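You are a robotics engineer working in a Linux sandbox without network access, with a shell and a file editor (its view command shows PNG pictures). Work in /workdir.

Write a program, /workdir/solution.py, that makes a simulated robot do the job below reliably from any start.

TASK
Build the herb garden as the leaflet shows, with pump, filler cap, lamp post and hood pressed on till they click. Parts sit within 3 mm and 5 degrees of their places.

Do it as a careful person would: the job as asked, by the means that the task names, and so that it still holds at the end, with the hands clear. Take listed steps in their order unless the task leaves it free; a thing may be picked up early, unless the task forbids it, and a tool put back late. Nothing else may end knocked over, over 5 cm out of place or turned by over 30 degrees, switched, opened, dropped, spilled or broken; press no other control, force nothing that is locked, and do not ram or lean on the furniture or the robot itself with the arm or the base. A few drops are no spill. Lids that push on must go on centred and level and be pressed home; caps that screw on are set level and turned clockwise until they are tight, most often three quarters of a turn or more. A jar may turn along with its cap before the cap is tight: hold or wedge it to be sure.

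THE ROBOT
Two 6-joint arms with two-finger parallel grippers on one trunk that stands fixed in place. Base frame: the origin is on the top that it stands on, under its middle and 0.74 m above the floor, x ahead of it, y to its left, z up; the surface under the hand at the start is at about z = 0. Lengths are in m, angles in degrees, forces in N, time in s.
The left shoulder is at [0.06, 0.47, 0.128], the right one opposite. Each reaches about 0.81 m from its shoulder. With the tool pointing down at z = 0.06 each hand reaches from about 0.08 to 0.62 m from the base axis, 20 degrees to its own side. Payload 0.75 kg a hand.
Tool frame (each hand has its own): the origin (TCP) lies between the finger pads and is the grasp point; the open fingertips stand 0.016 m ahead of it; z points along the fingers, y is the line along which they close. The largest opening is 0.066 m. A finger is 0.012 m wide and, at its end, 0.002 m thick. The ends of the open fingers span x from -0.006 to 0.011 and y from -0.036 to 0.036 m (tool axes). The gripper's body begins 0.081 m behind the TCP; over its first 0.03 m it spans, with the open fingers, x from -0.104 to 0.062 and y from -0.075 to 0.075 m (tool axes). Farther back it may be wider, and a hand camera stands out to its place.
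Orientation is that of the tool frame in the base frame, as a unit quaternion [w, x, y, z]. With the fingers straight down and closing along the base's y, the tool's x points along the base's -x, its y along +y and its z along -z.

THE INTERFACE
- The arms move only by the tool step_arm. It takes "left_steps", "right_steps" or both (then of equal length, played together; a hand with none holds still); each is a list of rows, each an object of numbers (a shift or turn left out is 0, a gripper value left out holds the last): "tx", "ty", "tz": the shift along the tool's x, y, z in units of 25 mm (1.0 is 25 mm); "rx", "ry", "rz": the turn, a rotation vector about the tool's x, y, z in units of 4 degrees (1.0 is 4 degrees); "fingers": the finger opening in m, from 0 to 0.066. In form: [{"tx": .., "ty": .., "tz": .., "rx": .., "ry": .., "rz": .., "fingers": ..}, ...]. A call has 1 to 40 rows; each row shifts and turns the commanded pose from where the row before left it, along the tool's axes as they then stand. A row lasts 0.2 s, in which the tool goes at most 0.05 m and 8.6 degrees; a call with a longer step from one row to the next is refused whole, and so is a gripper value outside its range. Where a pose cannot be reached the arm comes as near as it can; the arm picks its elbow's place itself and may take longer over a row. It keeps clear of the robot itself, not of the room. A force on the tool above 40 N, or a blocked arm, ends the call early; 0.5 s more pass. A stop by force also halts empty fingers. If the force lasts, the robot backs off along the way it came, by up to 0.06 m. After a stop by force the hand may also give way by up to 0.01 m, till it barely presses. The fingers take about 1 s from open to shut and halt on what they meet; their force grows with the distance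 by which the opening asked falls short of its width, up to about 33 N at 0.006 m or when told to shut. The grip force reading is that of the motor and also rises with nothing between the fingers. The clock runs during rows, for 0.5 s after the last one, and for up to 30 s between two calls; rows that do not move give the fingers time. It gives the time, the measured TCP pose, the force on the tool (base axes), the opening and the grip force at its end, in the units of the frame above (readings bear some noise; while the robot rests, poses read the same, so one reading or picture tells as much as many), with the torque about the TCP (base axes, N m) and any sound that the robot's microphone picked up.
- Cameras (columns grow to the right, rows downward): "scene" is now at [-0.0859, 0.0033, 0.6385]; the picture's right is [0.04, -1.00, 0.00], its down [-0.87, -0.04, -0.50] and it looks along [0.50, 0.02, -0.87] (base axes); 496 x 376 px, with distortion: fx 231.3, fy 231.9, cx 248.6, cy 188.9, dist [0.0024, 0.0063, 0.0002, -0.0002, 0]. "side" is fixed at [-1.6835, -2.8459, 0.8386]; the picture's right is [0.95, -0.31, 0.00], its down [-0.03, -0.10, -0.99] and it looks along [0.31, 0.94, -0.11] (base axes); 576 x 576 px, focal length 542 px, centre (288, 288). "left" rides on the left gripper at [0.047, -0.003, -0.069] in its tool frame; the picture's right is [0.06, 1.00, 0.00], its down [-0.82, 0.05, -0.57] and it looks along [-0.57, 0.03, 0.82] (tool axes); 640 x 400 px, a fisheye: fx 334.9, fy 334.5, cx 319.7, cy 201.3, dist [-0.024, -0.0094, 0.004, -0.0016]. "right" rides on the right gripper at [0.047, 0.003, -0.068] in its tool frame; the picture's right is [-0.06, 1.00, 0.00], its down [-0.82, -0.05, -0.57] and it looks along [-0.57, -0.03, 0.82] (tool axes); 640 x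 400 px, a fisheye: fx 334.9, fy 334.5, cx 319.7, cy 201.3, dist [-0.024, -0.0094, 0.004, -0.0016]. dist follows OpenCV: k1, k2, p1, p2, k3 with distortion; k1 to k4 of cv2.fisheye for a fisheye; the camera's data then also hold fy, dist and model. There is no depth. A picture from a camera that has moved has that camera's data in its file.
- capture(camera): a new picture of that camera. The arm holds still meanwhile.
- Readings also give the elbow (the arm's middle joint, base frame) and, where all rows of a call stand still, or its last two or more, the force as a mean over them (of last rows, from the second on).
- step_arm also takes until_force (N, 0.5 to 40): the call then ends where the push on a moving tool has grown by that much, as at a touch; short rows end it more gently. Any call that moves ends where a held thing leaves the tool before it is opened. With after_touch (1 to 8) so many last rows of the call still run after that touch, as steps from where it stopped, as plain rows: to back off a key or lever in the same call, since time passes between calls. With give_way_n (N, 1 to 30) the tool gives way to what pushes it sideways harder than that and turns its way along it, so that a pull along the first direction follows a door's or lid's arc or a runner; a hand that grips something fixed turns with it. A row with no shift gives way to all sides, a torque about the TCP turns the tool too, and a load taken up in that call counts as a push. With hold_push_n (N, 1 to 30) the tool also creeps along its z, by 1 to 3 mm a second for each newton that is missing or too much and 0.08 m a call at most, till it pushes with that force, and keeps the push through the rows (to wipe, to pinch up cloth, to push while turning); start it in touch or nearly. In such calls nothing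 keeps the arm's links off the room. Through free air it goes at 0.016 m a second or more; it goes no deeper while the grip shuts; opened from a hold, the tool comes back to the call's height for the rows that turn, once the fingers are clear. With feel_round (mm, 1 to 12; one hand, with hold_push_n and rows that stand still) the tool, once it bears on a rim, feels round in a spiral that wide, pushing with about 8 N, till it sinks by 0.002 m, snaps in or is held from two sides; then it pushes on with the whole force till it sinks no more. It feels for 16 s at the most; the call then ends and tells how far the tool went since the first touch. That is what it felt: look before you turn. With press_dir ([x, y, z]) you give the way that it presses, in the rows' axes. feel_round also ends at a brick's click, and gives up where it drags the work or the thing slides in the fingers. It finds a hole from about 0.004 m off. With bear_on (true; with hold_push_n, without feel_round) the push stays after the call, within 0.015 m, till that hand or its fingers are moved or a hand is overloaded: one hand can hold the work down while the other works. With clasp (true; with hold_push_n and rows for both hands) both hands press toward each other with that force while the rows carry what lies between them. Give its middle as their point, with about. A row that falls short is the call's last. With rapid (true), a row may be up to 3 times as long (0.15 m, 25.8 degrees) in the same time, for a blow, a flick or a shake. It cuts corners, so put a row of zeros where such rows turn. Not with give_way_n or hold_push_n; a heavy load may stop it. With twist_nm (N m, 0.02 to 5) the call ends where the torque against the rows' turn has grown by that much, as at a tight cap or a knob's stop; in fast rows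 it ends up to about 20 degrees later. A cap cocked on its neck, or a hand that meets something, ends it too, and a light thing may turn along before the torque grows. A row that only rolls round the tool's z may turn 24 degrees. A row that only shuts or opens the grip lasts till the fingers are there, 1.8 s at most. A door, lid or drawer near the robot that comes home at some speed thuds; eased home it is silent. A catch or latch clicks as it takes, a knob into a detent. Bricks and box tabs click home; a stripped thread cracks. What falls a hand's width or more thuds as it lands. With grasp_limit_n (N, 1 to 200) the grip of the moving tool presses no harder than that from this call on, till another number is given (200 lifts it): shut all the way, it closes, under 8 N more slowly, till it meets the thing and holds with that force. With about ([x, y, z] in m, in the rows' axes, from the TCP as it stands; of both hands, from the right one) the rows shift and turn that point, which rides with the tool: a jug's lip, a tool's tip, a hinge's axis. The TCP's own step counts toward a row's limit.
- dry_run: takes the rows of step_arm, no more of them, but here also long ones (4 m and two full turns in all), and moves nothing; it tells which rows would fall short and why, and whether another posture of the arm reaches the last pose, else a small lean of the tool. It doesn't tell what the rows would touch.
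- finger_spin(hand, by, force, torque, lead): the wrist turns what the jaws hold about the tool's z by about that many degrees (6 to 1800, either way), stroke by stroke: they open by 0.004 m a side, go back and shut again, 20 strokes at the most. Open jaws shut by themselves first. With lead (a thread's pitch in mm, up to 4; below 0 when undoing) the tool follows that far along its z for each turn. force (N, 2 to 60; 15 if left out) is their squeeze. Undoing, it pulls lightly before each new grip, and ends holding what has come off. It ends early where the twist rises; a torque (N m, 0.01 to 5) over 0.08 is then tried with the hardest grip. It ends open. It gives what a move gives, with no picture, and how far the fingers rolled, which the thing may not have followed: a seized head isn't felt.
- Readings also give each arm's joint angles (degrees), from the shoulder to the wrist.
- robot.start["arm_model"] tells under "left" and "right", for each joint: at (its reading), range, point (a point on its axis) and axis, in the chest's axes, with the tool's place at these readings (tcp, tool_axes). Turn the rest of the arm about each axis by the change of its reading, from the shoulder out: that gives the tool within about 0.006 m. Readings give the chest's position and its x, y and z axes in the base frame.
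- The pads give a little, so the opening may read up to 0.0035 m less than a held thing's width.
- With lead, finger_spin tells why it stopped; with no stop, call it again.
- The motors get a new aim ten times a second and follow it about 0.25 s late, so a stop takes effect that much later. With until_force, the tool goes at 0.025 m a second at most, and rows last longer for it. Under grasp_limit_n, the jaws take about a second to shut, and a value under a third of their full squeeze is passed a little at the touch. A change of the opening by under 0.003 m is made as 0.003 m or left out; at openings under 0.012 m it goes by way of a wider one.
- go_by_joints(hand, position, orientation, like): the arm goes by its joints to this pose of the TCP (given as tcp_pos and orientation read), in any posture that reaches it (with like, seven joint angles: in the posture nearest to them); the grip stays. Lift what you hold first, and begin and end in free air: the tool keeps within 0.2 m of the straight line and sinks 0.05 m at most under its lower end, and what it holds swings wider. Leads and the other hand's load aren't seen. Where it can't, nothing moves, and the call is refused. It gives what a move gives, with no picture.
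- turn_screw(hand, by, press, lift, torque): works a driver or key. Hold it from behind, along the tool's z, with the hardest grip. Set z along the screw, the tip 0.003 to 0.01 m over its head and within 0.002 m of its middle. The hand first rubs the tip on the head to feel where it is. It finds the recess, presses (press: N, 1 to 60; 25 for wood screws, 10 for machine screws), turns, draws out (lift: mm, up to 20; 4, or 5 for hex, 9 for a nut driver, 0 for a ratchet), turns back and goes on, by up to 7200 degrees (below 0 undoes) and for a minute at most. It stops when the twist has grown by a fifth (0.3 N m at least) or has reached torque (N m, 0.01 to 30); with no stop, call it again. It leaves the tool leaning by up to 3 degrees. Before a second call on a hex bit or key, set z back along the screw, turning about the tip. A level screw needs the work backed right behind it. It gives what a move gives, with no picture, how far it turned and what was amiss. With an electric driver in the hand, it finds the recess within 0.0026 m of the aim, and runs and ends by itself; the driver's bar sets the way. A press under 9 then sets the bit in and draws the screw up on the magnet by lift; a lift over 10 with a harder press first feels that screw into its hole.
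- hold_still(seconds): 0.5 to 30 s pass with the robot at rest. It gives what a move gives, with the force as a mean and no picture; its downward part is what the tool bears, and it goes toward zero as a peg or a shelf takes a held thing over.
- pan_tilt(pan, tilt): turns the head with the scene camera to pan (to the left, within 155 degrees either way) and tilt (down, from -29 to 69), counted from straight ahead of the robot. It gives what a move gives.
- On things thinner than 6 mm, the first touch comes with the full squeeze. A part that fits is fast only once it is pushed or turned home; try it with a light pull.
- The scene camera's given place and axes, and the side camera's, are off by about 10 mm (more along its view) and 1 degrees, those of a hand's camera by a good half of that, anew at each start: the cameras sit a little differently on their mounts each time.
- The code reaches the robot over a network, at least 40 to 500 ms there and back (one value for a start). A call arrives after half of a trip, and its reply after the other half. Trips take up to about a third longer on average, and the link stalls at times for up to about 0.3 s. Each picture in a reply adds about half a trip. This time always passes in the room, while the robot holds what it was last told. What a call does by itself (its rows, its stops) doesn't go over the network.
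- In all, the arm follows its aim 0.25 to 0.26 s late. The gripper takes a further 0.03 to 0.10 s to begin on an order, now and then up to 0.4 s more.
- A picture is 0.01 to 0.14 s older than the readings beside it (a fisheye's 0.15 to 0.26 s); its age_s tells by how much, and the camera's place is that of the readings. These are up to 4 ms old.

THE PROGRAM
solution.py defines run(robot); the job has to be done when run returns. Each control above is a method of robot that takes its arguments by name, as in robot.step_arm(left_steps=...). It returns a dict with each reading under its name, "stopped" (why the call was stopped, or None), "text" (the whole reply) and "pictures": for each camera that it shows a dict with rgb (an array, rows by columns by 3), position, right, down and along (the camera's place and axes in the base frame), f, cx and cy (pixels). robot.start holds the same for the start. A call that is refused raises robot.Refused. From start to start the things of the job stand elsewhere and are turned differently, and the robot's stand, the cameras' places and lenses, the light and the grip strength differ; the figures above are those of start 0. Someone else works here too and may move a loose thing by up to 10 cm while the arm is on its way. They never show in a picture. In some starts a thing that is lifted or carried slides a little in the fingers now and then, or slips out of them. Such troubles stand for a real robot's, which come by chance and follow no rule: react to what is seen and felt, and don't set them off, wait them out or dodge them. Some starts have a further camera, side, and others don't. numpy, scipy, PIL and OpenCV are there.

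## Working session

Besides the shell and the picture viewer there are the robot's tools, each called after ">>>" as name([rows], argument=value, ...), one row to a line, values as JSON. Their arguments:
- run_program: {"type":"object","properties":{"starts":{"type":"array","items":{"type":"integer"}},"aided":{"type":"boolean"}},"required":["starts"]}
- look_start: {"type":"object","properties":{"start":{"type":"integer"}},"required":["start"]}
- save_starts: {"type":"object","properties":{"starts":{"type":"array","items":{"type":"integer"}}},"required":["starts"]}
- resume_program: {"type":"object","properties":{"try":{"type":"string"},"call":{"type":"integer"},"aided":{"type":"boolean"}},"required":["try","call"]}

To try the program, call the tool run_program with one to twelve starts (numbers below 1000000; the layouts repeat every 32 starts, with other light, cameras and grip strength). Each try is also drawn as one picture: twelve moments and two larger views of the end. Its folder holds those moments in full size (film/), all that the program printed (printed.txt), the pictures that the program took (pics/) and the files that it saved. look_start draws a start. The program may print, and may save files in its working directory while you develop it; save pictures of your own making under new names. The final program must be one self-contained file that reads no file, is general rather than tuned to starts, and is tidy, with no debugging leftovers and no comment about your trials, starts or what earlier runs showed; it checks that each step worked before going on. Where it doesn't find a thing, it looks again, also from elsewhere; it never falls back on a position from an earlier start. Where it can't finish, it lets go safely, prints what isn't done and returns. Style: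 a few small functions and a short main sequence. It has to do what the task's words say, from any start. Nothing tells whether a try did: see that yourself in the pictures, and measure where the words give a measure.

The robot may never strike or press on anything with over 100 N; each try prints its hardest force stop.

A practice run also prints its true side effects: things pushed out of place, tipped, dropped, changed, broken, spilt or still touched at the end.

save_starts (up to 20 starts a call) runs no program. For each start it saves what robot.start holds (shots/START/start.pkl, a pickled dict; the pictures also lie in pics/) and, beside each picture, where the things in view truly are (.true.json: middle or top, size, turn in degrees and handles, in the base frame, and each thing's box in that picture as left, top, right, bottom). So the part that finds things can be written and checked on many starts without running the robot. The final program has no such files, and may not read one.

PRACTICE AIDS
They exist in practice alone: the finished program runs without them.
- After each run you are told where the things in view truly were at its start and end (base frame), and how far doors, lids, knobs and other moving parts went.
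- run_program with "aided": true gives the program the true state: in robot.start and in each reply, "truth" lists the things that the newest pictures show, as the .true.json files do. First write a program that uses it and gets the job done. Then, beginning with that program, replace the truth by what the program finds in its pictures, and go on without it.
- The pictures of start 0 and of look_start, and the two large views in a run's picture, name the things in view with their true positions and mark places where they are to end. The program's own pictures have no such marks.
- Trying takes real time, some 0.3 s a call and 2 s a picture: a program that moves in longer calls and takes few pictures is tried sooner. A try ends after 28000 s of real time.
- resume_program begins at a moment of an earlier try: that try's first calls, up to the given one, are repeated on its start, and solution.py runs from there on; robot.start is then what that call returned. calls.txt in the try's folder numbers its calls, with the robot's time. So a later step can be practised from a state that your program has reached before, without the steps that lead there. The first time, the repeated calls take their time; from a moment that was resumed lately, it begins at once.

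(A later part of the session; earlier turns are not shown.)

>>> run_program(starts=[188,189,190,191,192,193,194,195,196,197,198,199], aided=true)

```text
start 188: the program ran to its end; ended at 1635 s after 827 calls; force stops 0; side effects: none; picture: runs/029_start188/film.png
truly, at the start (base frame, m): level float middle [0.411, 0.299, 0.06], turned -90.0 degrees; pot deck middle [0.44, -0.001, 0.033], turned -90.0 degrees; net pot middle [0.398, 0.209, 0.042], turned -158.0 degrees; seed plug middle [0.453, 0.463, 0.013], turned 178.0 degrees; seedling dome middle [0.169, -0.307, 0.03], turned 177.0 degrees; net pot middle [0.222, 0.518, 0.026], turned -7.0 degrees; seed plug middle [0.325, 0.367, 0.045], turned -60.0 degrees; seedling dome middle [0.283, -0.367, 0.036], turned 50.0 degrees; net pot middle [0.208, 0.286, 0.042], turned 92.0 degrees; seed plug middle [0.335, 0.316, 0.045], turned -172.0 degrees; seedling dome middle [0.299, -0.209, 0.036], turned -93.0 degrees; net pot middle [0.316, 0.212, 0.042], turned 104.0 degrees; seed plug middle [0.453, 0.27, 0.045], turned -83.0 degrees; seedling dome middle [0.469, -0.211, 0.036], turned -90.0 degrees; water pump middle [0.32, 0.452, 0.019], turned -178.0 degrees; filler cap middle [0.55, 0.339, 0.007], turned -170.0 degrees
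truly, at the end (base frame, m): level float middle [0.211, -0.001, 0.066], turned -62.0 degrees; pot deck middle [0.255, -0.001, 0.1], turned -90.0 degrees; net pot middle [0.255, -0.056, 0.081], turned -108.0 degrees; seed plug middle [0.256, 0.116, 0.088], turned -58.0 degrees; seedling dome middle [0.258, -0.117, 0.143], turned 118.0 degrees; net pot middle [0.255, 0.117, 0.081], turned 31.0 degrees; seed plug middle [0.254, 0.056, 0.088], turned -99.0 degrees; seedling dome middle [0.256, -0.057, 0.115], turned 148.0 degrees; net pot middle [0.255, 0.055, 0.081], turned 116.0 degrees; seed plug middle [0.255, -0.055, 0.088], turned 26.0 degrees; seedling dome middle [0.255, 0.117, 0.115], turned -164.0 degrees; net pot middle [0.256, -0.118, 0.081], turned -180.0 degrees; seed plug middle [0.256, -0.12, 0.088], turned -57.0 degrees; seedling dome middle [0.255, 0.055, 0.115], turned -92.0 degrees; filler cap middle [0.255, -0.001, 0.113], turned -92.0 degrees; lamp post middle [0.346, -0.276, 0.03], turned 90.0 degrees
Trying again: the pot is not to be seen where it was
Trying again: the dome has shifted in the fingers
Trying again: the dome cannot be reached
Trying again: the dome cannot be reached
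Trying again: the dome cannot be reached
Trying again: the dome cannot be reached
Trying again: the dome cannot be reached
Trying again: the dome cannot be reached
Trying again: the dome cannot be reached
Trying again: the dome cannot be reached

start 189: the program ran to its end; ended at 1262 s after 618 calls; force stops 0; side effects: none; picture: runs/029_start189/film.png
truly, at the start (base frame, m): level float middle [0.411, 0.299, 0.06], turned -90.0 degrees; pot deck middle [0.44, -0.001, 0.033], turned -90.0 degrees; net pot middle [0.223, 0.529, 0.026], turned 104.0 degrees; seed plug middle [0.469, 0.204, 0.045], turned -70.0 degrees; seedling dome middle [0.211, -0.211, 0.036], turned -124.0 degrees; net pot middle [0.224, 0.363, 0.042], turned -21.0 degrees; seed plug middle [0.5, 0.426, 0.045], turned -31.0 degrees; seedling dome middle [0.305, -0.211, 0.036], turned -90.0 degrees; net pot middle [0.431, 0.377, 0.042], turned 114.0 degrees; seed plug middle [0.316, 0.381, 0.045], turned -21.0 degrees; seedling dome middle [0.381, -0.2, 0.036], turned -179.0 degrees; net pot middle [0.329, 0.315, 0.042], turned -103.0 degrees; seed plug middle [0.292, 0.476, 0.013], turned 6.0 degrees; seedling dome middle [0.469, -0.211, 0.036], turned -90.0 degrees; water pump middle [0.331, 0.232, 0.031], turned -49.0 degrees; filler cap middle [0.494, 0.317, 0.023], turned -90.0 degrees
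truly, at the end (base frame, m): level float middle [0.213, 0.0, 0.066], turned -61.0 degrees; pot deck middle [0.255, -0.001, 0.1], turned -90.0 degrees; net pot middle [0.255, 0.117, 0.081], turned -59.0 degrees; seed plug middle [0.254, -0.118, 0.088], turned -42.0 degrees; seedling dome middle [0.256, 0.117, 0.115], turned -178.0 degrees; net pot middle [0.255, -0.057, 0.081], turned 63.0 degrees; seed plug middle [0.256, 0.057, 0.088], turned -166.0 degrees; seedling dome middle [0.256, 0.056, 0.115], turned -127.0 degrees; net pot middle [0.256, 0.056, 0.081], turned 19.0 degrees; seed plug middle [0.255, -0.056, 0.088], turned 52.0 degrees; seedling dome middle [0.256, -0.057, 0.115], turned -109.0 degrees; net pot middle [0.255, -0.119, 0.081], turned 111.0 degrees; seed plug middle [0.254, 0.117, 0.088], turned -46.0 degrees; seedling dome middle [0.256, -0.119, 0.115], turned -29.0 degrees; filler cap middle [0.255, -0.001, 0.113], turned 46.0 degrees; lamp post middle [0.332, -0.001, 0.191], turned 90.0 degrees

start 190: the program ran to its end; ended at 1130 s after 599 calls; force stops 0; side effects: none; picture: runs/029_start190/film.png
truly, at the start (base frame, m): level float middle [0.411, 0.299, 0.06], turned -90.0 degrees; pot deck middle [0.44, -0.001, 0.033], turned -90.0 degrees; net pot middle [0.253, 0.323, 0.042], turned -4.0 degrees; seed plug middle [0.196, 0.357, 0.045], turned 81.0 degrees; seedling dome middle [0.223, -0.211, 0.036], turned -90.0 degrees; net pot middle [0.37, 0.228, 0.042], turned 76.0 degrees; seed plug middle [0.191, 0.297, 0.045], turned -17.0 degrees; seedling dome middle [0.305, -0.211, 0.036], turned -90.0 degrees; net pot middle [0.442, 0.194, 0.042], turned -102.0 degrees; seed plug middle [0.269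, 0.41, 0.045], turned 98.0 degrees; seedling dome middle [0.387, -0.211, 0.036], turned -90.0 degrees; net pot middle [0.342, 0.319, 0.042], turned 148.0 degrees; seed plug middle [0.405, 0.397, 0.045], turned 136.0 degrees; seedling dome middle [0.488, -0.207, 0.036], turned -178.0 degrees; water pump middle [0.498, 0.322, 0.031], turned 41.0 degrees; filler cap middle [0.474, 0.259, 0.023], turned -90.0 degrees
truly, at the end (base frame, m): pot deck middle [0.256, -0.001, 0.1], turned -90.0 degrees; net pot middle [0.256, 0.054, 0.081], turned -54.0 degrees; seed plug middle [0.258, -0.056, 0.088], turned -120.0 degrees; seedling dome middle [0.256, 0.117, 0.115], turned -123.0 degrees; net pot middle [0.257, -0.056, 0.081], turned 130.0 degrees; seed plug middle [0.256, -0.118, 0.088], turned -143.0 degrees; seedling dome middle [0.257, 0.055, 0.115], turned -130.0 degrees; net pot middle [0.257, -0.119, 0.081], turned -160.0 degrees; seed plug middle [0.256, 0.055, 0.088], turned 11.0 degrees; seedling dome middle [0.256, -0.057, 0.115], turned -80.0 degrees; net pot middle [0.256, 0.117, 0.081], turned 135.0 degrees; seed plug middle [0.255, 0.117, 0.088], turned 15.0 degrees; seedling dome middle [0.257, -0.118, 0.115], turned -152.0 degrees; water pump middle [0.271, -0.001, 0.045], turned 90.0 degrees; filler cap middle [0.256, -0.001, 0.113], turned 49.0 degrees; lamp post middle [0.332, -0.001, 0.191], turned 89.0 degrees

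start 191: the program ran to its end; ended at 1208 s after 650 calls; force stops 0; side effects: none; picture: runs/029_start191/film.png
truly, at the start (base frame, m): level float middle [0.411, 0.299, 0.06], turned -90.0 degrees; pot deck middle [0.44, -0.001, 0.033], turned -90.0 degrees; net pot middle [0.159, 0.264, 0.019], turned 99.0 degrees; seed plug middle [0.493, 0.256, 0.045], turned -91.0 degrees; seedling dome middle [0.223, -0.211, 0.036], turned -90.0 degrees; net pot middle [0.275, 0.461, 0.02], turned 146.0 degrees; seed plug middle [0.487, 0.428, 0.045], turned -16.0 degrees; seedling dome middle [0.305, -0.211, 0.036], turned -90.0 degrees; net pot middle [0.331, 0.224, 0.042], turned 162.0 degrees; seed plug middle [0.463, 0.205, 0.045], turned 133.0 degrees; seedling dome middle [0.387, -0.211, 0.036], turned -90.0 degrees; net pot middle [0.411, 0.382, 0.042], turned 177.0 degrees; seed plug middle [0.364, 0.474, 0.013], turned 178.0 degrees; seedling dome middle [0.469, -0.211, 0.036], turned -90.0 degrees; water pump middle [0.467, 0.324, 0.031], turned 12.0 degrees; filler cap middle [0.285, 0.362, 0.023], turned 60.0 degrees
truly, at the end (base frame, m): pot deck middle [0.257, -0.003, 0.1], turned -90.0 degrees; net pot middle [0.256, 0.054, 0.081], turned 165.0 degrees; seed plug middle [0.256, -0.057, 0.088], turned -158.0 degrees; seedling dome middle [0.256, 0.116, 0.115], turned -90.0 degrees; net pot middle [0.257, 0.116, 0.081], turned -115.0 degrees; seed plug middle [0.257, 0.054, 0.088], turned -178.0 degrees; seedling dome middle [0.256, 0.054, 0.115], turned -112.0 degrees; net pot middle [0.256, -0.12, 0.081], turned -124.0 degrees; seed plug middle [0.256, -0.119, 0.088], turned 9.0 degrees; seedling dome middle [0.256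, -0.058, 0.115], turned -111.0 degrees; net pot middle [0.256, -0.058, 0.081], turned -142.0 degrees; seed plug middle [0.256, 0.117, 0.088], turned 74.0 degrees; seedling dome middle [0.256, -0.12, 0.115], turned 0.0 degrees; filler cap middle [0.257, -0.003, 0.113], turned 4.0 degrees; lamp post middle [0.332, -0.002, 0.191], turned 90.0 degrees; lamp hood middle [0.288, -0.002, 0.31], turned -90.0 degrees
Trying again: the plug is not to be seen where it was

start 192: the program ran to its end; ended at 1489 s after 653 calls; force stops 0; side effects: none; picture: runs/029_start192/film.png
truly, at the start (base frame, m): level float middle [0.411, 0.299, 0.06], turned -90.0 degrees; pot deck middle [0.44, -0.001, 0.033], turned -90.0 degrees; net pot middle [0.236, 0.219, 0.042], turned -90.0 degrees; seed plug middle [0.242, 0.466, 0.013], turned 163.0 degrees; seedling dome middle [0.223, -0.211, 0.036], turned -90.0 degrees; net pot middle [0.094, 0.288, 0.026], turned 91.0 degrees; seed plug middle [0.192, 0.462, 0.013], turned 164.0 degrees; seedling dome middle [0.305, -0.211, 0.036], turned -90.0 degrees; net pot middle [0.295, 0.412, 0.042], turned -103.0 degrees; seed plug middle [0.379, 0.405, 0.045], turned 23.0 degrees; seedling dome middle [0.387, -0.211, 0.036], turned -90.0 degrees; net pot middle [0.281, 0.334, 0.042], turned 30.0 degrees; seed plug middle [0.548, 0.385, 0.013], turned -91.0 degrees; seedling dome middle [0.469, -0.211, 0.036], turned -90.0 degrees; water pump middle [0.478, 0.315, 0.031], turned -88.0 degrees; filler cap middle [0.405, 0.243, 0.023], turned 123.0 degrees
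truly, at the end (base frame, m): level float middle [0.214, -0.001, 0.066], turned -67.0 degrees; pot deck middle [0.256, -0.001, 0.1], turned -90.0 degrees; net pot middle [0.256, -0.12, 0.081], turned -38.0 degrees; seed plug middle [0.256, -0.058, 0.088], turned -30.0 degrees; seedling dome middle [0.256, 0.117, 0.115], turned -75.0 degrees; net pot middle [0.255, 0.117, 0.081], turned -149.0 degrees; seed plug middle [0.257, 0.117, 0.088], turned -149.0 degrees; seedling dome middle [0.256, 0.054, 0.115], turned -133.0 degrees; net pot middle [0.256, 0.055, 0.081], turned 158.0 degrees; seed plug middle [0.257, -0.12, 0.088], turned 52.0 degrees; seedling dome middle [0.256, -0.058, 0.115], turned 1.0 degrees; net pot middle [0.256, -0.058, 0.081], turned -118.0 degrees; seed plug middle [0.255, 0.055, 0.088], turned -122.0 degrees; seedling dome middle [0.256, -0.12, 0.115], turned 37.0 degrees; filler cap middle [0.256, -0.001, 0.113], turned 92.0 degrees; lamp post middle [0.332, 0.0, 0.191], turned 90.0 degrees
Trying again: the deck is not to be seen where it was

start 193: the program ran to its end; ended at 1208 s after 638 calls; force stops 0; side effects: none; picture: runs/029_start193/film.png
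truly, at the start (base frame, m): level float middle [0.411, 0.299, 0.06], turned -90.0 degrees; pot deck middle [0.44, -0.001, 0.033], turned -90.0 degrees; net pot middle [0.235, 0.201, 0.042], turned -134.0 degrees; seed plug middle [0.358, 0.403, 0.045], turned 4.0 degrees; seedling dome middle [0.223, -0.211, 0.036], turned -90.0 degrees; net pot middle [0.212, 0.333, 0.042], turned -58.0 degrees; seed plug middle [0.44, 0.362, 0.045], turned -102.0 degrees; seedling dome middle [0.305, -0.211, 0.036], turned -90.0 degrees; net pot middle [0.321, 0.219, 0.042], turned -90.0 degrees; seed plug middle [0.504, 0.388, 0.045], turned 65.0 degrees; seedling dome middle [0.387, -0.211, 0.036], turned -90.0 degrees; net pot middle [0.196, 0.42, 0.042], turned -38.0 degrees; seed plug middle [0.466, 0.27, 0.045], turned 167.0 degrees; seedling dome middle [0.469, -0.211, 0.036], turned -90.0 degrees; water pump middle [0.495, 0.334, 0.031], turned -114.0 degrees; filler cap middle [0.252, 0.438, 0.018], turned 153.0 degrees
truly, at the end (base frame, m): level float middle [0.214, -0.001, 0.066], turned -68.0 degrees; pot deck middle [0.256, -0.001, 0.1], turned -90.0 degrees; net pot middle [0.255, -0.056, 0.081], turned -14.0 degrees; seed plug middle [0.257, 0.056, 0.088], turned -104.0 degrees; seedling dome middle [0.256, 0.118, 0.115], turned -91.0 degrees; net pot middle [0.256, 0.056, 0.081], turned 37.0 degrees; seed plug middle [0.256, -0.056, 0.088], turned -54.0 degrees; seedling dome middle [0.256, 0.055, 0.115], turned -164.0 degrees; net pot middle [0.255, -0.119, 0.081], turned -29.0 degrees; seed plug middle [0.256, 0.117, 0.088], turned -27.0 degrees; seedling dome middle [0.256, -0.057, 0.115], turned -99.0 degrees; net pot middle [0.255, 0.117, 0.081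], turned -172.0 degrees; seed plug middle [0.255, -0.118, 0.088], turned 44.0 degrees; seedling dome middle [0.255, -0.119, 0.115], turned -34.0 degrees; filler cap middle [0.256, -0.001, 0.113], turned 59.0 degrees; lamp post middle [0.332, -0.001, 0.191], turned 90.0 degrees
Trying again: the pot is not to be seen where it was

start 194: the program ran to its end; ended at 1479 s after 641 calls; force stops 0; side effects: none; picture: runs/029_start194/film.png
truly, at the start (base frame, m): level float middle [0.411, 0.299, 0.06], turned -90.0 degrees; pot deck middle [0.44, -0.001, 0.033], turned -90.0 degrees; net pot middle [0.252, 0.229, 0.042], turned 5.0 degrees; seed plug middle [0.216, 0.409, 0.045], turned -136.0 degrees; seedling dome middle [0.191, -0.216, 0.036], turned 72.0 degrees; net pot middle [0.236, 0.299, 0.042], turned -90.0 degrees; seed plug middle [0.464, 0.326, 0.045], turned 149.0 degrees; seedling dome middle [0.305, -0.211, 0.036], turned -90.0 degrees; net pot middle [0.321, 0.219, 0.042], turned -90.0 degrees; seed plug middle [0.29, 0.382, 0.045], turned 57.0 degrees; seedling dome middle [0.387, -0.211, 0.036], turned -90.0 degrees; net pot middle [0.31, 0.295, 0.042], turned 85.0 degrees; seed plug middle [0.443, 0.409, 0.045], turned -93.0 degrees; seedling dome middle [0.469, -0.211, 0.036], turned -90.0 degrees; water pump middle [0.385, 0.222, 0.031], turned -172.0 degrees; filler cap middle [0.515, 0.268, 0.018], turned 139.0 degrees
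truly, at the end (base frame, m): level float middle [0.213, 0.0, 0.066], turned -60.0 degrees; pot deck middle [0.256, 0.0, 0.1], turned -90.0 degrees; net pot middle [0.256, -0.057, 0.081], turned 28.0 degrees; seed plug middle [0.256, 0.055, 0.088], turned -83.0 degrees; seedling dome middle [0.256, 0.056, 0.115], turned 39.0 degrees; net pot middle [0.256, 0.055, 0.081], turned -115.0 degrees; seed plug middle [0.256, -0.119, 0.088], turned 180.0 degrees; seedling dome middle [0.255, 0.118, 0.115], turned -156.0 degrees; net pot middle [0.256, -0.119, 0.081], turned 1.0 degrees; seed plug middle [0.256, -0.056, 0.088], turned 65.0 degrees; seedling dome middle [0.256, -0.057, 0.115], turned 77.0 degrees; net pot middle [0.255, 0.117, 0.081], turned 46.0 degrees; seed plug middle [0.255, 0.118, 0.088], turned -104.0 degrees; seedling dome middle [0.256, -0.119, 0.115], turned -60.0 degrees; filler cap middle [0.256, 0.0, 0.113], turned 109.0 degrees; lamp post middle [0.332, 0.0, 0.191], turned 90.0 degrees
Trying again: the fingers met something at the deck

start 195: the program ran to its end; ended at 1150 s after 593 calls; force stops 0; side effects: none; picture: runs/029_start195/film.png
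truly, at the start (base frame, m): level float middle [0.411, 0.299, 0.06], turned -90.0 degrees; pot deck middle [0.44, -0.001, 0.033], turned -90.0 degrees; net pot middle [0.318, 0.215, 0.042], turned 84.0 degrees; seed plug middle [0.248, 0.309, 0.045], turned 120.0 degrees; seedling dome middle [0.223, -0.211, 0.036], turned -90.0 degrees; net pot middle [0.276, 0.455, 0.019], turned 179.0 degrees; seed plug middle [0.362, 0.319, 0.045], turned 142.0 degrees; seedling dome middle [0.305, -0.211, 0.036], turned -90.0 degrees; net pot middle [0.479, 0.198, 0.042], turned 86.0 degrees; seed plug middle [0.193, 0.369, 0.045], turned 39.0 degrees; seedling dome middle [0.387, -0.211, 0.036], turned -90.0 degrees; net pot middle [0.5, 0.382, 0.042], turned 78.0 degrees; seed plug middle [0.441, 0.379, 0.045], turned -90.0 degrees; seedling dome middle [0.469, -0.211, 0.036], turned -90.0 degrees; water pump middle [0.423, 0.237, 0.031], turned 92.0 degrees; filler cap middle [0.367, 0.398, 0.023], turned 31.0 degrees
truly, at the end (base frame, m): level float middle [0.213, -0.001, 0.066], turned -64.0 degrees; pot deck middle [0.256, 0.0, 0.1], turned -90.0 degrees; net pot middle [0.257, -0.119, 0.081], turned 127.0 degrees; seed plug middle [0.256, -0.119, 0.088], turned -156.0 degrees; seedling dome middle [0.256, 0.117, 0.115], turned -106.0 degrees; net pot middle [0.256, 0.117, 0.081], turned -70.0 degrees; seed plug middle [0.256, -0.056, 0.088], turned -125.0 degrees; seedling dome middle [0.256, 0.055, 0.115], turned -113.0 degrees; net pot middle [0.256, -0.056, 0.081], turned 32.0 degrees; seed plug middle [0.256, 0.055, 0.088], turned 139.0 degrees; seedling dome middle [0.256, -0.056, 0.115], turned 51.0 degrees; net pot middle [0.256, 0.055, 0.081], turned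 7.0 degrees; seed plug middle [0.255, 0.117, 0.088], turned -41.0 degrees; seedling dome middle [0.257, -0.12, 0.115], turned -37.0 degrees; filler cap middle [0.256, 0.0, 0.113], turned 24.0 degrees; lamp post middle [0.332, -0.001, 0.191], turned 90.0 degrees
Trying again: the pot is not to be seen where it was

start 196: the program ran to its end; ended at 1205 s after 603 calls; force stops 0; side effects: none; picture: runs/029_start196/film.png
truly, at the start (base frame, m): level float middle [0.411, 0.299, 0.06], turned -90.0 degrees; pot deck middle [0.44, -0.001, 0.033], turned -90.0 degrees; net pot middle [0.197, 0.199, 0.042], turned 111.0 degrees; seed plug middle [0.22, 0.409, 0.045], turned 48.0 degrees; seedling dome middle [0.223, -0.211, 0.036], turned -90.0 degrees; net pot middle [0.236, 0.299, 0.042], turned -90.0 degrees; seed plug middle [0.393, 0.244, 0.045], turned -70.0 degrees; seedling dome middle [0.305, -0.211, 0.036], turned -90.0 degrees; net pot middle [0.321, 0.219, 0.042], turned -90.0 degrees; seed plug middle [0.379, 0.418, 0.045], turned 8.0 degrees; seedling dome middle [0.387, -0.211, 0.036], turned -90.0 degrees; net pot middle [0.321, 0.299, 0.042], turned -90.0 degrees; seed plug middle [0.496, 0.415, 0.045], turned -163.0 degrees; seedling dome middle [0.469, -0.211, 0.036], turned -90.0 degrees; water pump middle [0.445, 0.248, 0.031], turned -60.0 degrees; filler cap middle [0.461, 0.325, 0.023], turned -60.0 degrees
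truly, at the end (base frame, m): level float middle [0.213, 0.0, 0.066], turned -74.0 degrees; pot deck middle [0.257, -0.001, 0.1], turned -90.0 degrees; net pot middle [0.257, -0.12, 0.081], turned 152.0 degrees; seed plug middle [0.255, -0.058, 0.088], turned 91.0 degrees; seedling dome middle [0.256, 0.116, 0.115], turned -112.0 degrees; net pot middle [0.257, 0.055, 0.081], turned -106.0 degrees; seed plug middle [0.257, -0.119, 0.088], turned -35.0 degrees; seedling dome middle [0.256, 0.055, 0.115], turned -108.0 degrees; net pot middle [0.256, -0.058, 0.081], turned 121.0 degrees; seed plug middle [0.256, 0.055, 0.088], turned -125.0 degrees; seedling dome middle [0.256, -0.058, 0.115], turned -9.0 degrees; net pot middle [0.256, 0.117, 0.081], turned -163.0 degrees; seed plug middle [0.256, 0.118, 0.088], turned -172.0 degrees; seedling dome middle [0.257, -0.12, 0.115], turned -13.0 degrees; water pump middle [0.271, -0.001, 0.045], turned 90.0 degrees; filler cap middle [0.257, -0.001, 0.113], turned 39.0 degrees

start 197: the program ran to its end; ended at 1295 s after 651 calls; force stops 0; side effects: none; picture: runs/029_start197/film.png
truly, at the start (base frame, m): level float middle [0.411, 0.299, 0.06], turned -90.0 degrees; pot deck middle [0.44, -0.001, 0.033], turned -90.0 degrees; net pot middle [0.092, 0.207, 0.026], turned 137.0 degrees; seed plug middle [0.201, 0.401, 0.045], turned 155.0 degrees; seedling dome middle [0.223, -0.211, 0.036], turned -90.0 degrees; net pot middle [0.275, 0.41, 0.042], turned 127.0 degrees; seed plug middle [0.354, 0.421, 0.045], turned 132.0 degrees; seedling dome middle [0.305, -0.211, 0.036], turned -90.0 degrees; net pot middle [0.321, 0.219, 0.042], turned -90.0 degrees; seed plug middle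 [0.422, 0.241, 0.045], turned 22.0 degrees; seedling dome middle [0.399, -0.209, 0.036], turned 83.0 degrees; net pot middle [0.459, 0.323, 0.042], turned 88.0 degrees; seed plug middle [0.375, 0.358, 0.045], turned -123.0 degrees; seedling dome middle [0.469, -0.211, 0.036], turned -90.0 degrees; water pump middle [0.293, 0.302, 0.031], turned -177.0 degrees; filler cap middle [0.474, 0.259, 0.023], turned -90.0 degrees
truly, at the end (base frame, m): level float middle [0.213, -0.001, 0.066], turned -74.0 degrees; pot deck middle [0.255, -0.001, 0.1], turned -90.0 degrees; net pot middle [0.256, 0.117, 0.081], turned 90.0 degrees; seed plug middle [0.256, 0.054, 0.088], turned -174.0 degrees; seedling dome middle [0.255, 0.117, 0.115], turned -92.0 degrees; net pot middle [0.256, 0.055, 0.081], turned 29.0 degrees; seed plug middle [0.255, 0.118, 0.088], turned 91.0 degrees; seedling dome middle [0.256, 0.055, 0.115], turned -156.0 degrees; net pot middle [0.256, -0.119, 0.081], turned -31.0 degrees; seed plug middle [0.256, -0.118, 0.088], turned 59.0 degrees; seedling dome middle [0.256, -0.057, 0.115], turned 129.0 degrees; net pot middle [0.256, -0.058, 0.081], turned 130.0 degrees; seed plug middle [0.257, -0.058, 0.088], turned 65.0 degrees; seedling dome middle [0.255, -0.119, 0.115], turned -79.0 degrees; filler cap middle [0.255, -0.001, 0.113], turned -32.0 degrees; lamp post middle [0.332, -0.001, 0.191], turned 92.0 degrees
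Trying again: the left arm did not arrive (stopped in row 9 (left hand): the held thing left the tool; the commanded pose is now the measured one)

start 198: the program ran to its end; ended at 1222 s after 646 calls; force stops 0; side effects: none; picture: runs/029_start198/film.png
truly, at the start (base frame, m): level float middle [0.411, 0.299, 0.06], turned -90.0 degrees; pot deck middle [0.44, -0.001, 0.033], turned -90.0 degrees; net pot middle [0.236, 0.219, 0.042], turned -90.0 degrees; seed plug middle [0.19, 0.394, 0.045], turned -180.0 degrees; seedling dome middle [0.223, -0.211, 0.036], turned -90.0 degrees; net pot middle [0.303, 0.399, 0.042], turned -160.0 degrees; seed plug middle [0.146, 0.233, 0.013], turned -95.0 degrees; seedling dome middle [0.305, -0.211, 0.036], turned -90.0 degrees; net pot middle [0.318, 0.266, 0.042], turned 17.0 degrees; seed plug middle [0.363, 0.423, 0.045], turned -91.0 degrees; seedling dome middle [0.387, -0.211, 0.036], turned -90.0 degrees; net pot middle [0.604, 0.343, 0.026], turned -19.0 degrees; seed plug middle [0.379, 0.246, 0.045], turned -102.0 degrees; seedling dome middle [0.469, -0.211, 0.036], turned -90.0 degrees; water pump middle [0.467, 0.193, 0.031], turned 3.0 degrees; filler cap middle [0.436, 0.367, 0.023], turned -35.0 degrees
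truly, at the end (base frame, m): level float middle [0.212, -0.001, 0.066], turned -64.0 degrees; pot deck middle [0.256, -0.001, 0.1], turned -90.0 degrees; net pot middle [0.256, -0.119, 0.081], turned -33.0 degrees; seed plug middle [0.256, -0.057, 0.088], turned -33.0 degrees; seedling dome middle [0.256, 0.116, 0.115], turned -143.0 degrees; net pot middle [0.256, 0.055, 0.081], turned 94.0 degrees; seed plug middle [0.256, 0.117, 0.088], turned -109.0 degrees; seedling dome middle [0.256, 0.055, 0.115], turned -141.0 degrees; net pot middle [0.256, -0.057, 0.081], turned -6.0 degrees; seed plug middle [0.257, 0.055, 0.088], turned 175.0 degrees; seedling dome middle [0.256, -0.058, 0.115], turned 8.0 degrees; net pot middle [0.256, 0.116, 0.081], turned 152.0 degrees; seed plug middle [0.256, -0.119, 0.088], turned 10.0 degrees; seedling dome middle [0.255, -0.119, 0.115], turned -69.0 degrees; water pump middle [0.271, -0.001, 0.045], turned -89.0 degrees; filler cap middle [0.256, -0.001, 0.113], turned 142.0 degrees
Trying again: the left arm did not arrive (stopped in row 8 (left hand): the held thing left the tool; the commanded pose is now the measured one)

start 199: the program ran to its end; ended at 1398 s after 658 calls; force stops 0; side effects: none; picture: runs/029_start199/film.png
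truly, at the start (base frame, m): level float middle [0.411, 0.349, 0.06], turned -90.0 degrees; pot deck middle [0.44, 0.049, 0.033], turned -90.0 degrees; net pot middle [0.159, 0.209, 0.019], turned 86.0 degrees; seed plug middle [0.272, 0.51, 0.013], turned 20.0 degrees; seedling dome middle [0.223, -0.161, 0.036], turned -90.0 degrees; net pot middle [0.466, 0.376, 0.042], turned 58.0 degrees; seed plug middle [0.191, 0.524, 0.013], turned 180.0 degrees; seedling dome middle [0.305, -0.161, 0.036], turned -90.0 degrees; net pot middle [0.256, 0.246, 0.042], turned 168.0 degrees; seed plug middle [0.33, 0.424, 0.045], turned -99.0 degrees; seedling dome middle [0.387, -0.161, 0.036], turned -90.0 degrees; net pot middle [0.272, 0.416, 0.042], turned 9.0 degrees; seed plug middle [0.381, 0.447, 0.045], turned 89.0 degrees; seedling dome middle [0.469, -0.161, 0.036], turned -90.0 degrees; water pump middle [0.348, 0.362, 0.031], turned 146.0 degrees; filler cap middle [0.406, 0.279, 0.023], turned 90.0 degrees
truly, at the end (base frame, m): level float middle [0.214, 0.048, 0.066], turned -74.0 degrees; pot deck middle [0.256, 0.049, 0.1], turned -90.0 degrees; net pot middle [0.255, 0.167, 0.081], turned -92.0 degrees; seed plug middle [0.255, 0.104, 0.088], turned -90.0 degrees; seedling dome middle [0.255, 0.167, 0.115], turned -172.0 degrees; net pot middle [0.256, 0.104, 0.081], turned -13.0 degrees; seed plug middle [0.254, 0.166, 0.088], turned 59.0 degrees; seedling dome middle [0.256, 0.105, 0.115], turned -136.0 degrees; net pot middle [0.256, -0.069, 0.081], turned -168.0 degrees; seed plug middle [0.255, -0.069, 0.088], turned 24.0 degrees; seedling dome middle [0.257, -0.008, 0.115], turned -128.0 degrees; net pot middle [0.257, -0.007, 0.081], turned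 -149.0 degrees; seed plug middle [0.256, -0.007, 0.088], turned 99.0 degrees; seedling dome middle [0.256, -0.069, 0.115], turned -62.0 degrees; filler cap middle [0.256, 0.049, 0.113], turned -28.0 degrees; lamp post middle [0.332, 0.049, 0.191], turned 90.0 degrees
```

```bash
cd /workdir; cp tmp/solution_028.py solution.py; awk '/===== dome -118/{f=1} f' runs/029_start188/log.txt | cut -c1-200 | head -70; python dev/z9.py '029_*'; python dev/z4.py '029_*'
```

```text
 585 1065.4 ===== dome -118 drop 0.0 from [ 379.59 -468.45   25.76] tilt 90.29 right 2.67 leans 27.29 62.98
 587 1070.8 see dome 0.72 123 [1.31 0.27 1.45]
 589 1074.5 lower 10.98 [ 1.42  0.1  11.53] [0.5 0.5 2. ] None
 590 1076.1 lower 0.0 [ 1.88 -0.68  0.21] [1.  2.2 1.9] None
 592 1079.5 gripped 51.5 54.0 [1.19 1.64 1.49]
 595 1087.5 load dome 0.63 132 [-2.11  0.23  1.56  1.24 -0.97  0.96]
 595 1087.5 base deck 0.84 77 [-0.15 -0.44  0.02 -0.    0.    0.11]
 598 1092.8 above [ 1.29  0.69 28.33]
 599 1092.8 load dome 0.64 131 [-0.41  0.09  1.45 -0.02 -1.34 -0.87]
 599 1092.8 base deck 0.9 79 [-0.16 -0.18  0.19 -0.    0.01  0.03]
 602 1097.1 above [-0.33 -0.17 24.83]
 603 1098.7 lower 6.42 [0.38 0.01 8.94] [ 1.  -0.4 12.5] None
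 604 1100.3 lower 0.0 [-0.61  0.07  3.28] [ 0.8 -1.2 11.4] None
 605 1101.9 lower 7.64 [0.25 0.33 9.66] [-0.2 -1.6 11.6] None
 606 1103.5    >> step_arm {} stopped in row 5 (right hand): the held thing left the tool; the commanded pose is now the measured one
 606 1103.5 lower 0.0 [ 0.17 -3.12 -7.75] [1.3 0.7 2.1] stopped in row 5 (right hand): the held thing left the tool;
 608 1105.8 load dome 0.62 120 [ 2.08  0.68  7.67  1.28 28.55 -0.6 ]
 608 1105.8 TROUBLE the dome has shifted in the fingers
 623 1134.0 garden deck 0.83 470 [-0.77 -1.17  1.08  0.01 -0.06  0.01]
 623 1134.0 stock dome [ 240.46 -110.32  167.58] 5 0.23 765 [ 0.04  0.33 -0.91]
 623 1134.0 cand dome 9 [ 244.46 -106.32  140.  ] 0.78 0.33 577 167.76
 623 1134.0 cand dome 14 [ 244.46 -106.32  140.  ] 0.78 0.33 604 167.47
 623 1134.0 cand dome 9 [224.46   9.68 136.  ] 0.53 0.37 330 3.07
 623 1134.0 cand dome 9 [220.46 -82.32 136.  ] 0.31 0.2 609 92.91
 623 1134.0 cand dome 9 [252.46 -26.32  68.  ] 0.27 0.0 0 180.0
 623 1134.0 cand dome 9 [224.46 -30.32 144.  ] 0.28 0.31 391 174.55
 623 1134.0 cand dome 9 [264.46 -86.32 120.  ] 0.24 0.22 574 163.47
 623 1134.0 cand dome 9 [312.46 -38.32  40.  ] 0.27 0.0 0 126.0
 623 1134.0 cand dome 9 [248.46  17.68  72.  ] 0.18 0.24 41 3.56
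 623 1134.0 cand dome 9 [ 240.46 -134.32  148.  ] 0.21 0.22 812 66.08
 623 1134.0 cand dome 9 [260.46 -22.32 112.  ] 0.16 0.19 515 75.75
 623 1134.0 seated? dome -118 0.23 770
 623 1134.0 look_for dome 6 ['dome']
 649 1201.2 route 0.01 4
 683 1279.0 garden deck 0.78 538 [ 0.73  1.04 -1.38  0.04 -0.1   0.08]
 683 1279.0 stock hood [ 468.43 -379.25   29.03] 5 0.74 1954 [-0.17  0.14 -0.2 ]
 683 1279.0 stock post [ 333.58 -273.59   29.71] 5 0.87 1099 [ 0.09  0.19 -0.19]
 683 1279.0 cand dome 9 [ 244. -112.  140.] 0.82 0.34 581 175.42
 683 1279.0 cand dome 14 [ 244. -112.  140.] 0.82 0.38 578 158.84
 683 1279.0 cand dome 9 [232. -76. 148.] 0.34 0.25 507 121.05
 683 1279.0 cand dome 9 [ 464. -552.   48.] 0.27 0.17 378 137.35
 683 1279.0 cand dome 9 [ 584. -552.   56.] 0.26 0.15 667 174.37
 683 1279.0 cand dome 9 [260. -88. 116.] 0.25 0.22 457 172.68
 683 1279.0 cand dome 9 [248.  84.  68.] 0.18 0.0 0 180.0
 683 1279.0 cand dome 9 [ 408. -556.   44.] 0.17 0.11 566 172.27
 683 1279.0 cand dome 9 [240.  56. 144.] 0.17 0.39 503 123.33
 683 1279.0 cand dome 9 [ 256. -136.  120.] 0.17 0.3 529 87.7
 683 1279.0 cand dome 9 [236. 100. 140.] 0.15 0.22 372 13.17
 683 1279.0 seated? dome -118 0.24 807
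 741 1420.5 garden deck 0.76 491 [-0.06  0.39 -0.08  0.07  0.03 -0.2 ]
 741 1420.5 stock hood [ 468.27 -379.11   28.83] 5 0.77 1815 [ 0.09 -0.21  0.15]
 741 1420.5 stock post [ 333.67 -273.41   29.52] 5 0.97 1292 [-0.14  0.39 -0.59]
 741 1420.5 cand dome 9 [ 244. -112.  140.] 0.82 0.31 614 178.16
 741 1420.5 cand dome 14 [ 244. -112.  140.] 0.82 0.33 614 177.29
 741 1420.5 cand dome 9 [220.  84.  68.] 0.28 0.0 0 180.0
 741 1420.5 cand dome 9 [252.  88. 140.] 0.25 0.4 498 36.62
 741 1420.5 cand dome 9 [232.  20.  72.] 0.25 0.67 18 84.45
 741 1420.5 TROUBLE the dome cannot be reached
 754 1457.0 garden deck 0.88 580 [-0.13 -0.23  0.45 -0.   -0.16  0.06]
 754 1457.0 stock dome [235.55  25.89  70.38] 5 0.46 13 [-0.17  0.82  0.33]
 754 1457.0 look_for dome 6 []
 754 1457.0 TROUBLE the dome cannot be reached
 766 1484.8 garden deck 0.91 562 [-0.19  0.05 -0.32 -0.03 -0.14  0.04]
 766 1484.8 stock dome [235.38  26.71  70.71] 5 0.12 8 [0.12 1.51 0.15]
 766 1484.8 cand dome 9 [ 243.38 -101.29  140.  ] 0.56 0.35 353 6.73
 766 1484.8 cand dome 9 [315.38  82.71  36.  ] 0.31 0.0 0 72.0
 766 1484.8 cand dome 9 [279.38 -89.29  60.  ] 0.29 0.0 0 180.0
 766 1484.8 cand dome 9 [315.38  42.71  36.  ] 0.17 0.44 66 177.47
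 766 1484.8 cand dome 9 [ 319.38 -105.29   40.  ] 0.16 0.0 0 90.0
 766 1484.8 cand dome 9 [227.38 -65.29 148.  ] 0.19 0.44 293 173.18
pot 44 mean [0.21 0.21] sd [0.6  0.75] | miss mean [-0.05  0.01  0.28] sd [0.37 0.4  1.24] | see sd [0.51 0.64] later moved sd [0.82 0.96] deck belief err [ 3.1  -1.71] [10.72  7.08]
    miss [0.66] resid 0.63
    see [0.94] resid 0.40
    deck [0.46] resid 0.63
    miss deck [0.82 0.58] resid 0.55
    miss deck beliefdeck [ 0.83  0.58 -0.  ] resid 0.54
    miss pot [0. 1.] resid 0.00
    miss see deck [0.31 0.79 0.25] resid 0.38
   hole -118 [0.21 0.44] [0.51 0.64] miss [-0.   -0.17  0.43]
   hole -56 [0.21 0.25] [0.51 0.66] miss [-0.17  0.13  0.36]
   hole 56 [-0.06 -0.02] [0.48 0.57] miss [ 0.03 -0.03  0.09]
   hole 118 [0.48 0.16] [0.72 0.98] miss [-0.06  0.1   0.22]
plug 44 mean [0.14 0.16] sd [0.93 0.91] | miss mean [ 0.05 -0.04  0.83] sd [0.39 0.5  2.03] | see sd [0.88 0.94] later moved sd [1.04 0.89] deck belief err [ 3.08 -2.05] [10.72  7.17]
    miss [0.22] resid 0.91
    see [0.68] resid 0.68
    deck [0.64] resid 0.80
    miss deck [0.2  0.63] resid 0.79
    miss deck beliefdeck [ 0.2   0.64 -0.  ] resid 0.79
    miss pot [0.13 0.72] resid 0.57
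    miss see deck [0.13 0.59 0.48] resid 0.59
   hole -118 [-0.15  0.8 ] [0.78 0.85] miss [ 0.06 -0.15  1.11]
   hole -56 [0.3  0.16] [0.6  0.88] miss [0.08 0.01 1.57]
   hole 56 [ 0.21 -0.11] [1.08 0.79] miss [ 0.01 -0.05  0.57]
   hole 118 [ 0.21 -0.2 ] [1.08 0.74] miss [0.05 0.04 0.05]
dome 44 mean [ 0.25 -0.45] sd [0.52 0.64] | miss mean [0.   0.11 0.39] sd [0.4  0.4  1.29] | see sd [0.46 0.51] later moved sd [0.15 0.25] deck belief err [ 3.05 -2.04] [10.74  7.14]
    miss [0.85] resid 0.48
    see [0.91] resid 0.38
    deck [0.32] resid 0.54
    miss deck [0.78 0.25] resid 0.45
    miss deck beliefdeck [0.78 0.24 0.  ] resid 0.45
    miss pot [0.63 0.37] resid 0.43
    miss see deck [0.12 0.78 0.16] resid 0.36
   hole -118 [ 0.21 -0.47] [0.79 0.62] miss [-0.01  0.01 -0.01]
   hole -56 [ 0.39 -0.65] [0.29 0.5 ] miss [ 0.16  0.1  -0.02]
   hole 56 [ 0.39 -0.2 ] [0.29 0.6 ] miss [-0.    0.24  0.99]
   hole 118 [ 0.03 -0.47] [0.45 0.75] miss [-0.14  0.09  0.6 ]
level float 11 median [-43.   0.] sd [0.62 0.67] max from tank 1.41 max from deck 44.01 tilt max 0.0 z 66.0 66.0
pot deck 11 median [0. 0.] sd [0.6  0.74] max from tank 2.24 max from deck 0.00 tilt max 0.0 z 100.0 100.0
water pump 11 median [15.  0.] sd [0.29 0.43] max from tank 1.00 max from deck 16.00 tilt max 0.0 z 45.0 45.0
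filler cap 11 median [0. 0.] sd [0.6  0.74] max from tank 2.24 max from deck 0.00 tilt max 0.0 z 113.0 113.0
net pot 44 median [0. 0.] sd [0.6 0.6] max from tank 1.41 max from deck 1.41 tilt max 0.0 z 81.0 81.0
   sorted tank [1.   1.   1.   1.   1.41 1.41 1.41 1.41] deck [1.41 1.41 1.41 1.41 1.41 1.41 1.41 1.41] tilts [0. 0. 0. 0. 0. 0.]
seed plug 44 median [0. 0.] sd [0.85 0.74] max from tank 2.24 max from deck 2.24 tilt max 0.0 z 88.0 88.0
   sorted tank [1.41 1.41 1.41 2.   2.   2.24 2.24 2.24] deck [2.24 2.24 2.24 2.24 2.24 2.24 2.24 2.24] tilts [0. 0. 0. 0. 0. 0.]
seedling dome 44 median [0. 0.] sd [0.5  0.65] max from tank 1.41 max from deck 2.24 tilt max 0.0 z 115.0 115.0
   sorted tank [1.   1.   1.   1.41 1.41 1.41 1.41 1.41] deck [1.41 1.41 1.41 1.41 1.41 1.41 1.41 2.24] tilts [0. 0. 0. 0. 0. 0.]
{'name': 'level float', 'centre': [0.411, 0.349, 0.06], 'size': [0.018, 0.018, 0.088], 'yaw': -90.0, 'tilt': 0, 'foot_top_z': [0.016, 0.104]}
net pot []
seed plug [(189, -118, -2, 1, 'deck', -1, 1), (190, -56, 2, 1, 'deck', 2, 1), (199, 118, -2, -1, 'deck', -2, -1)]
seedling dome []
```

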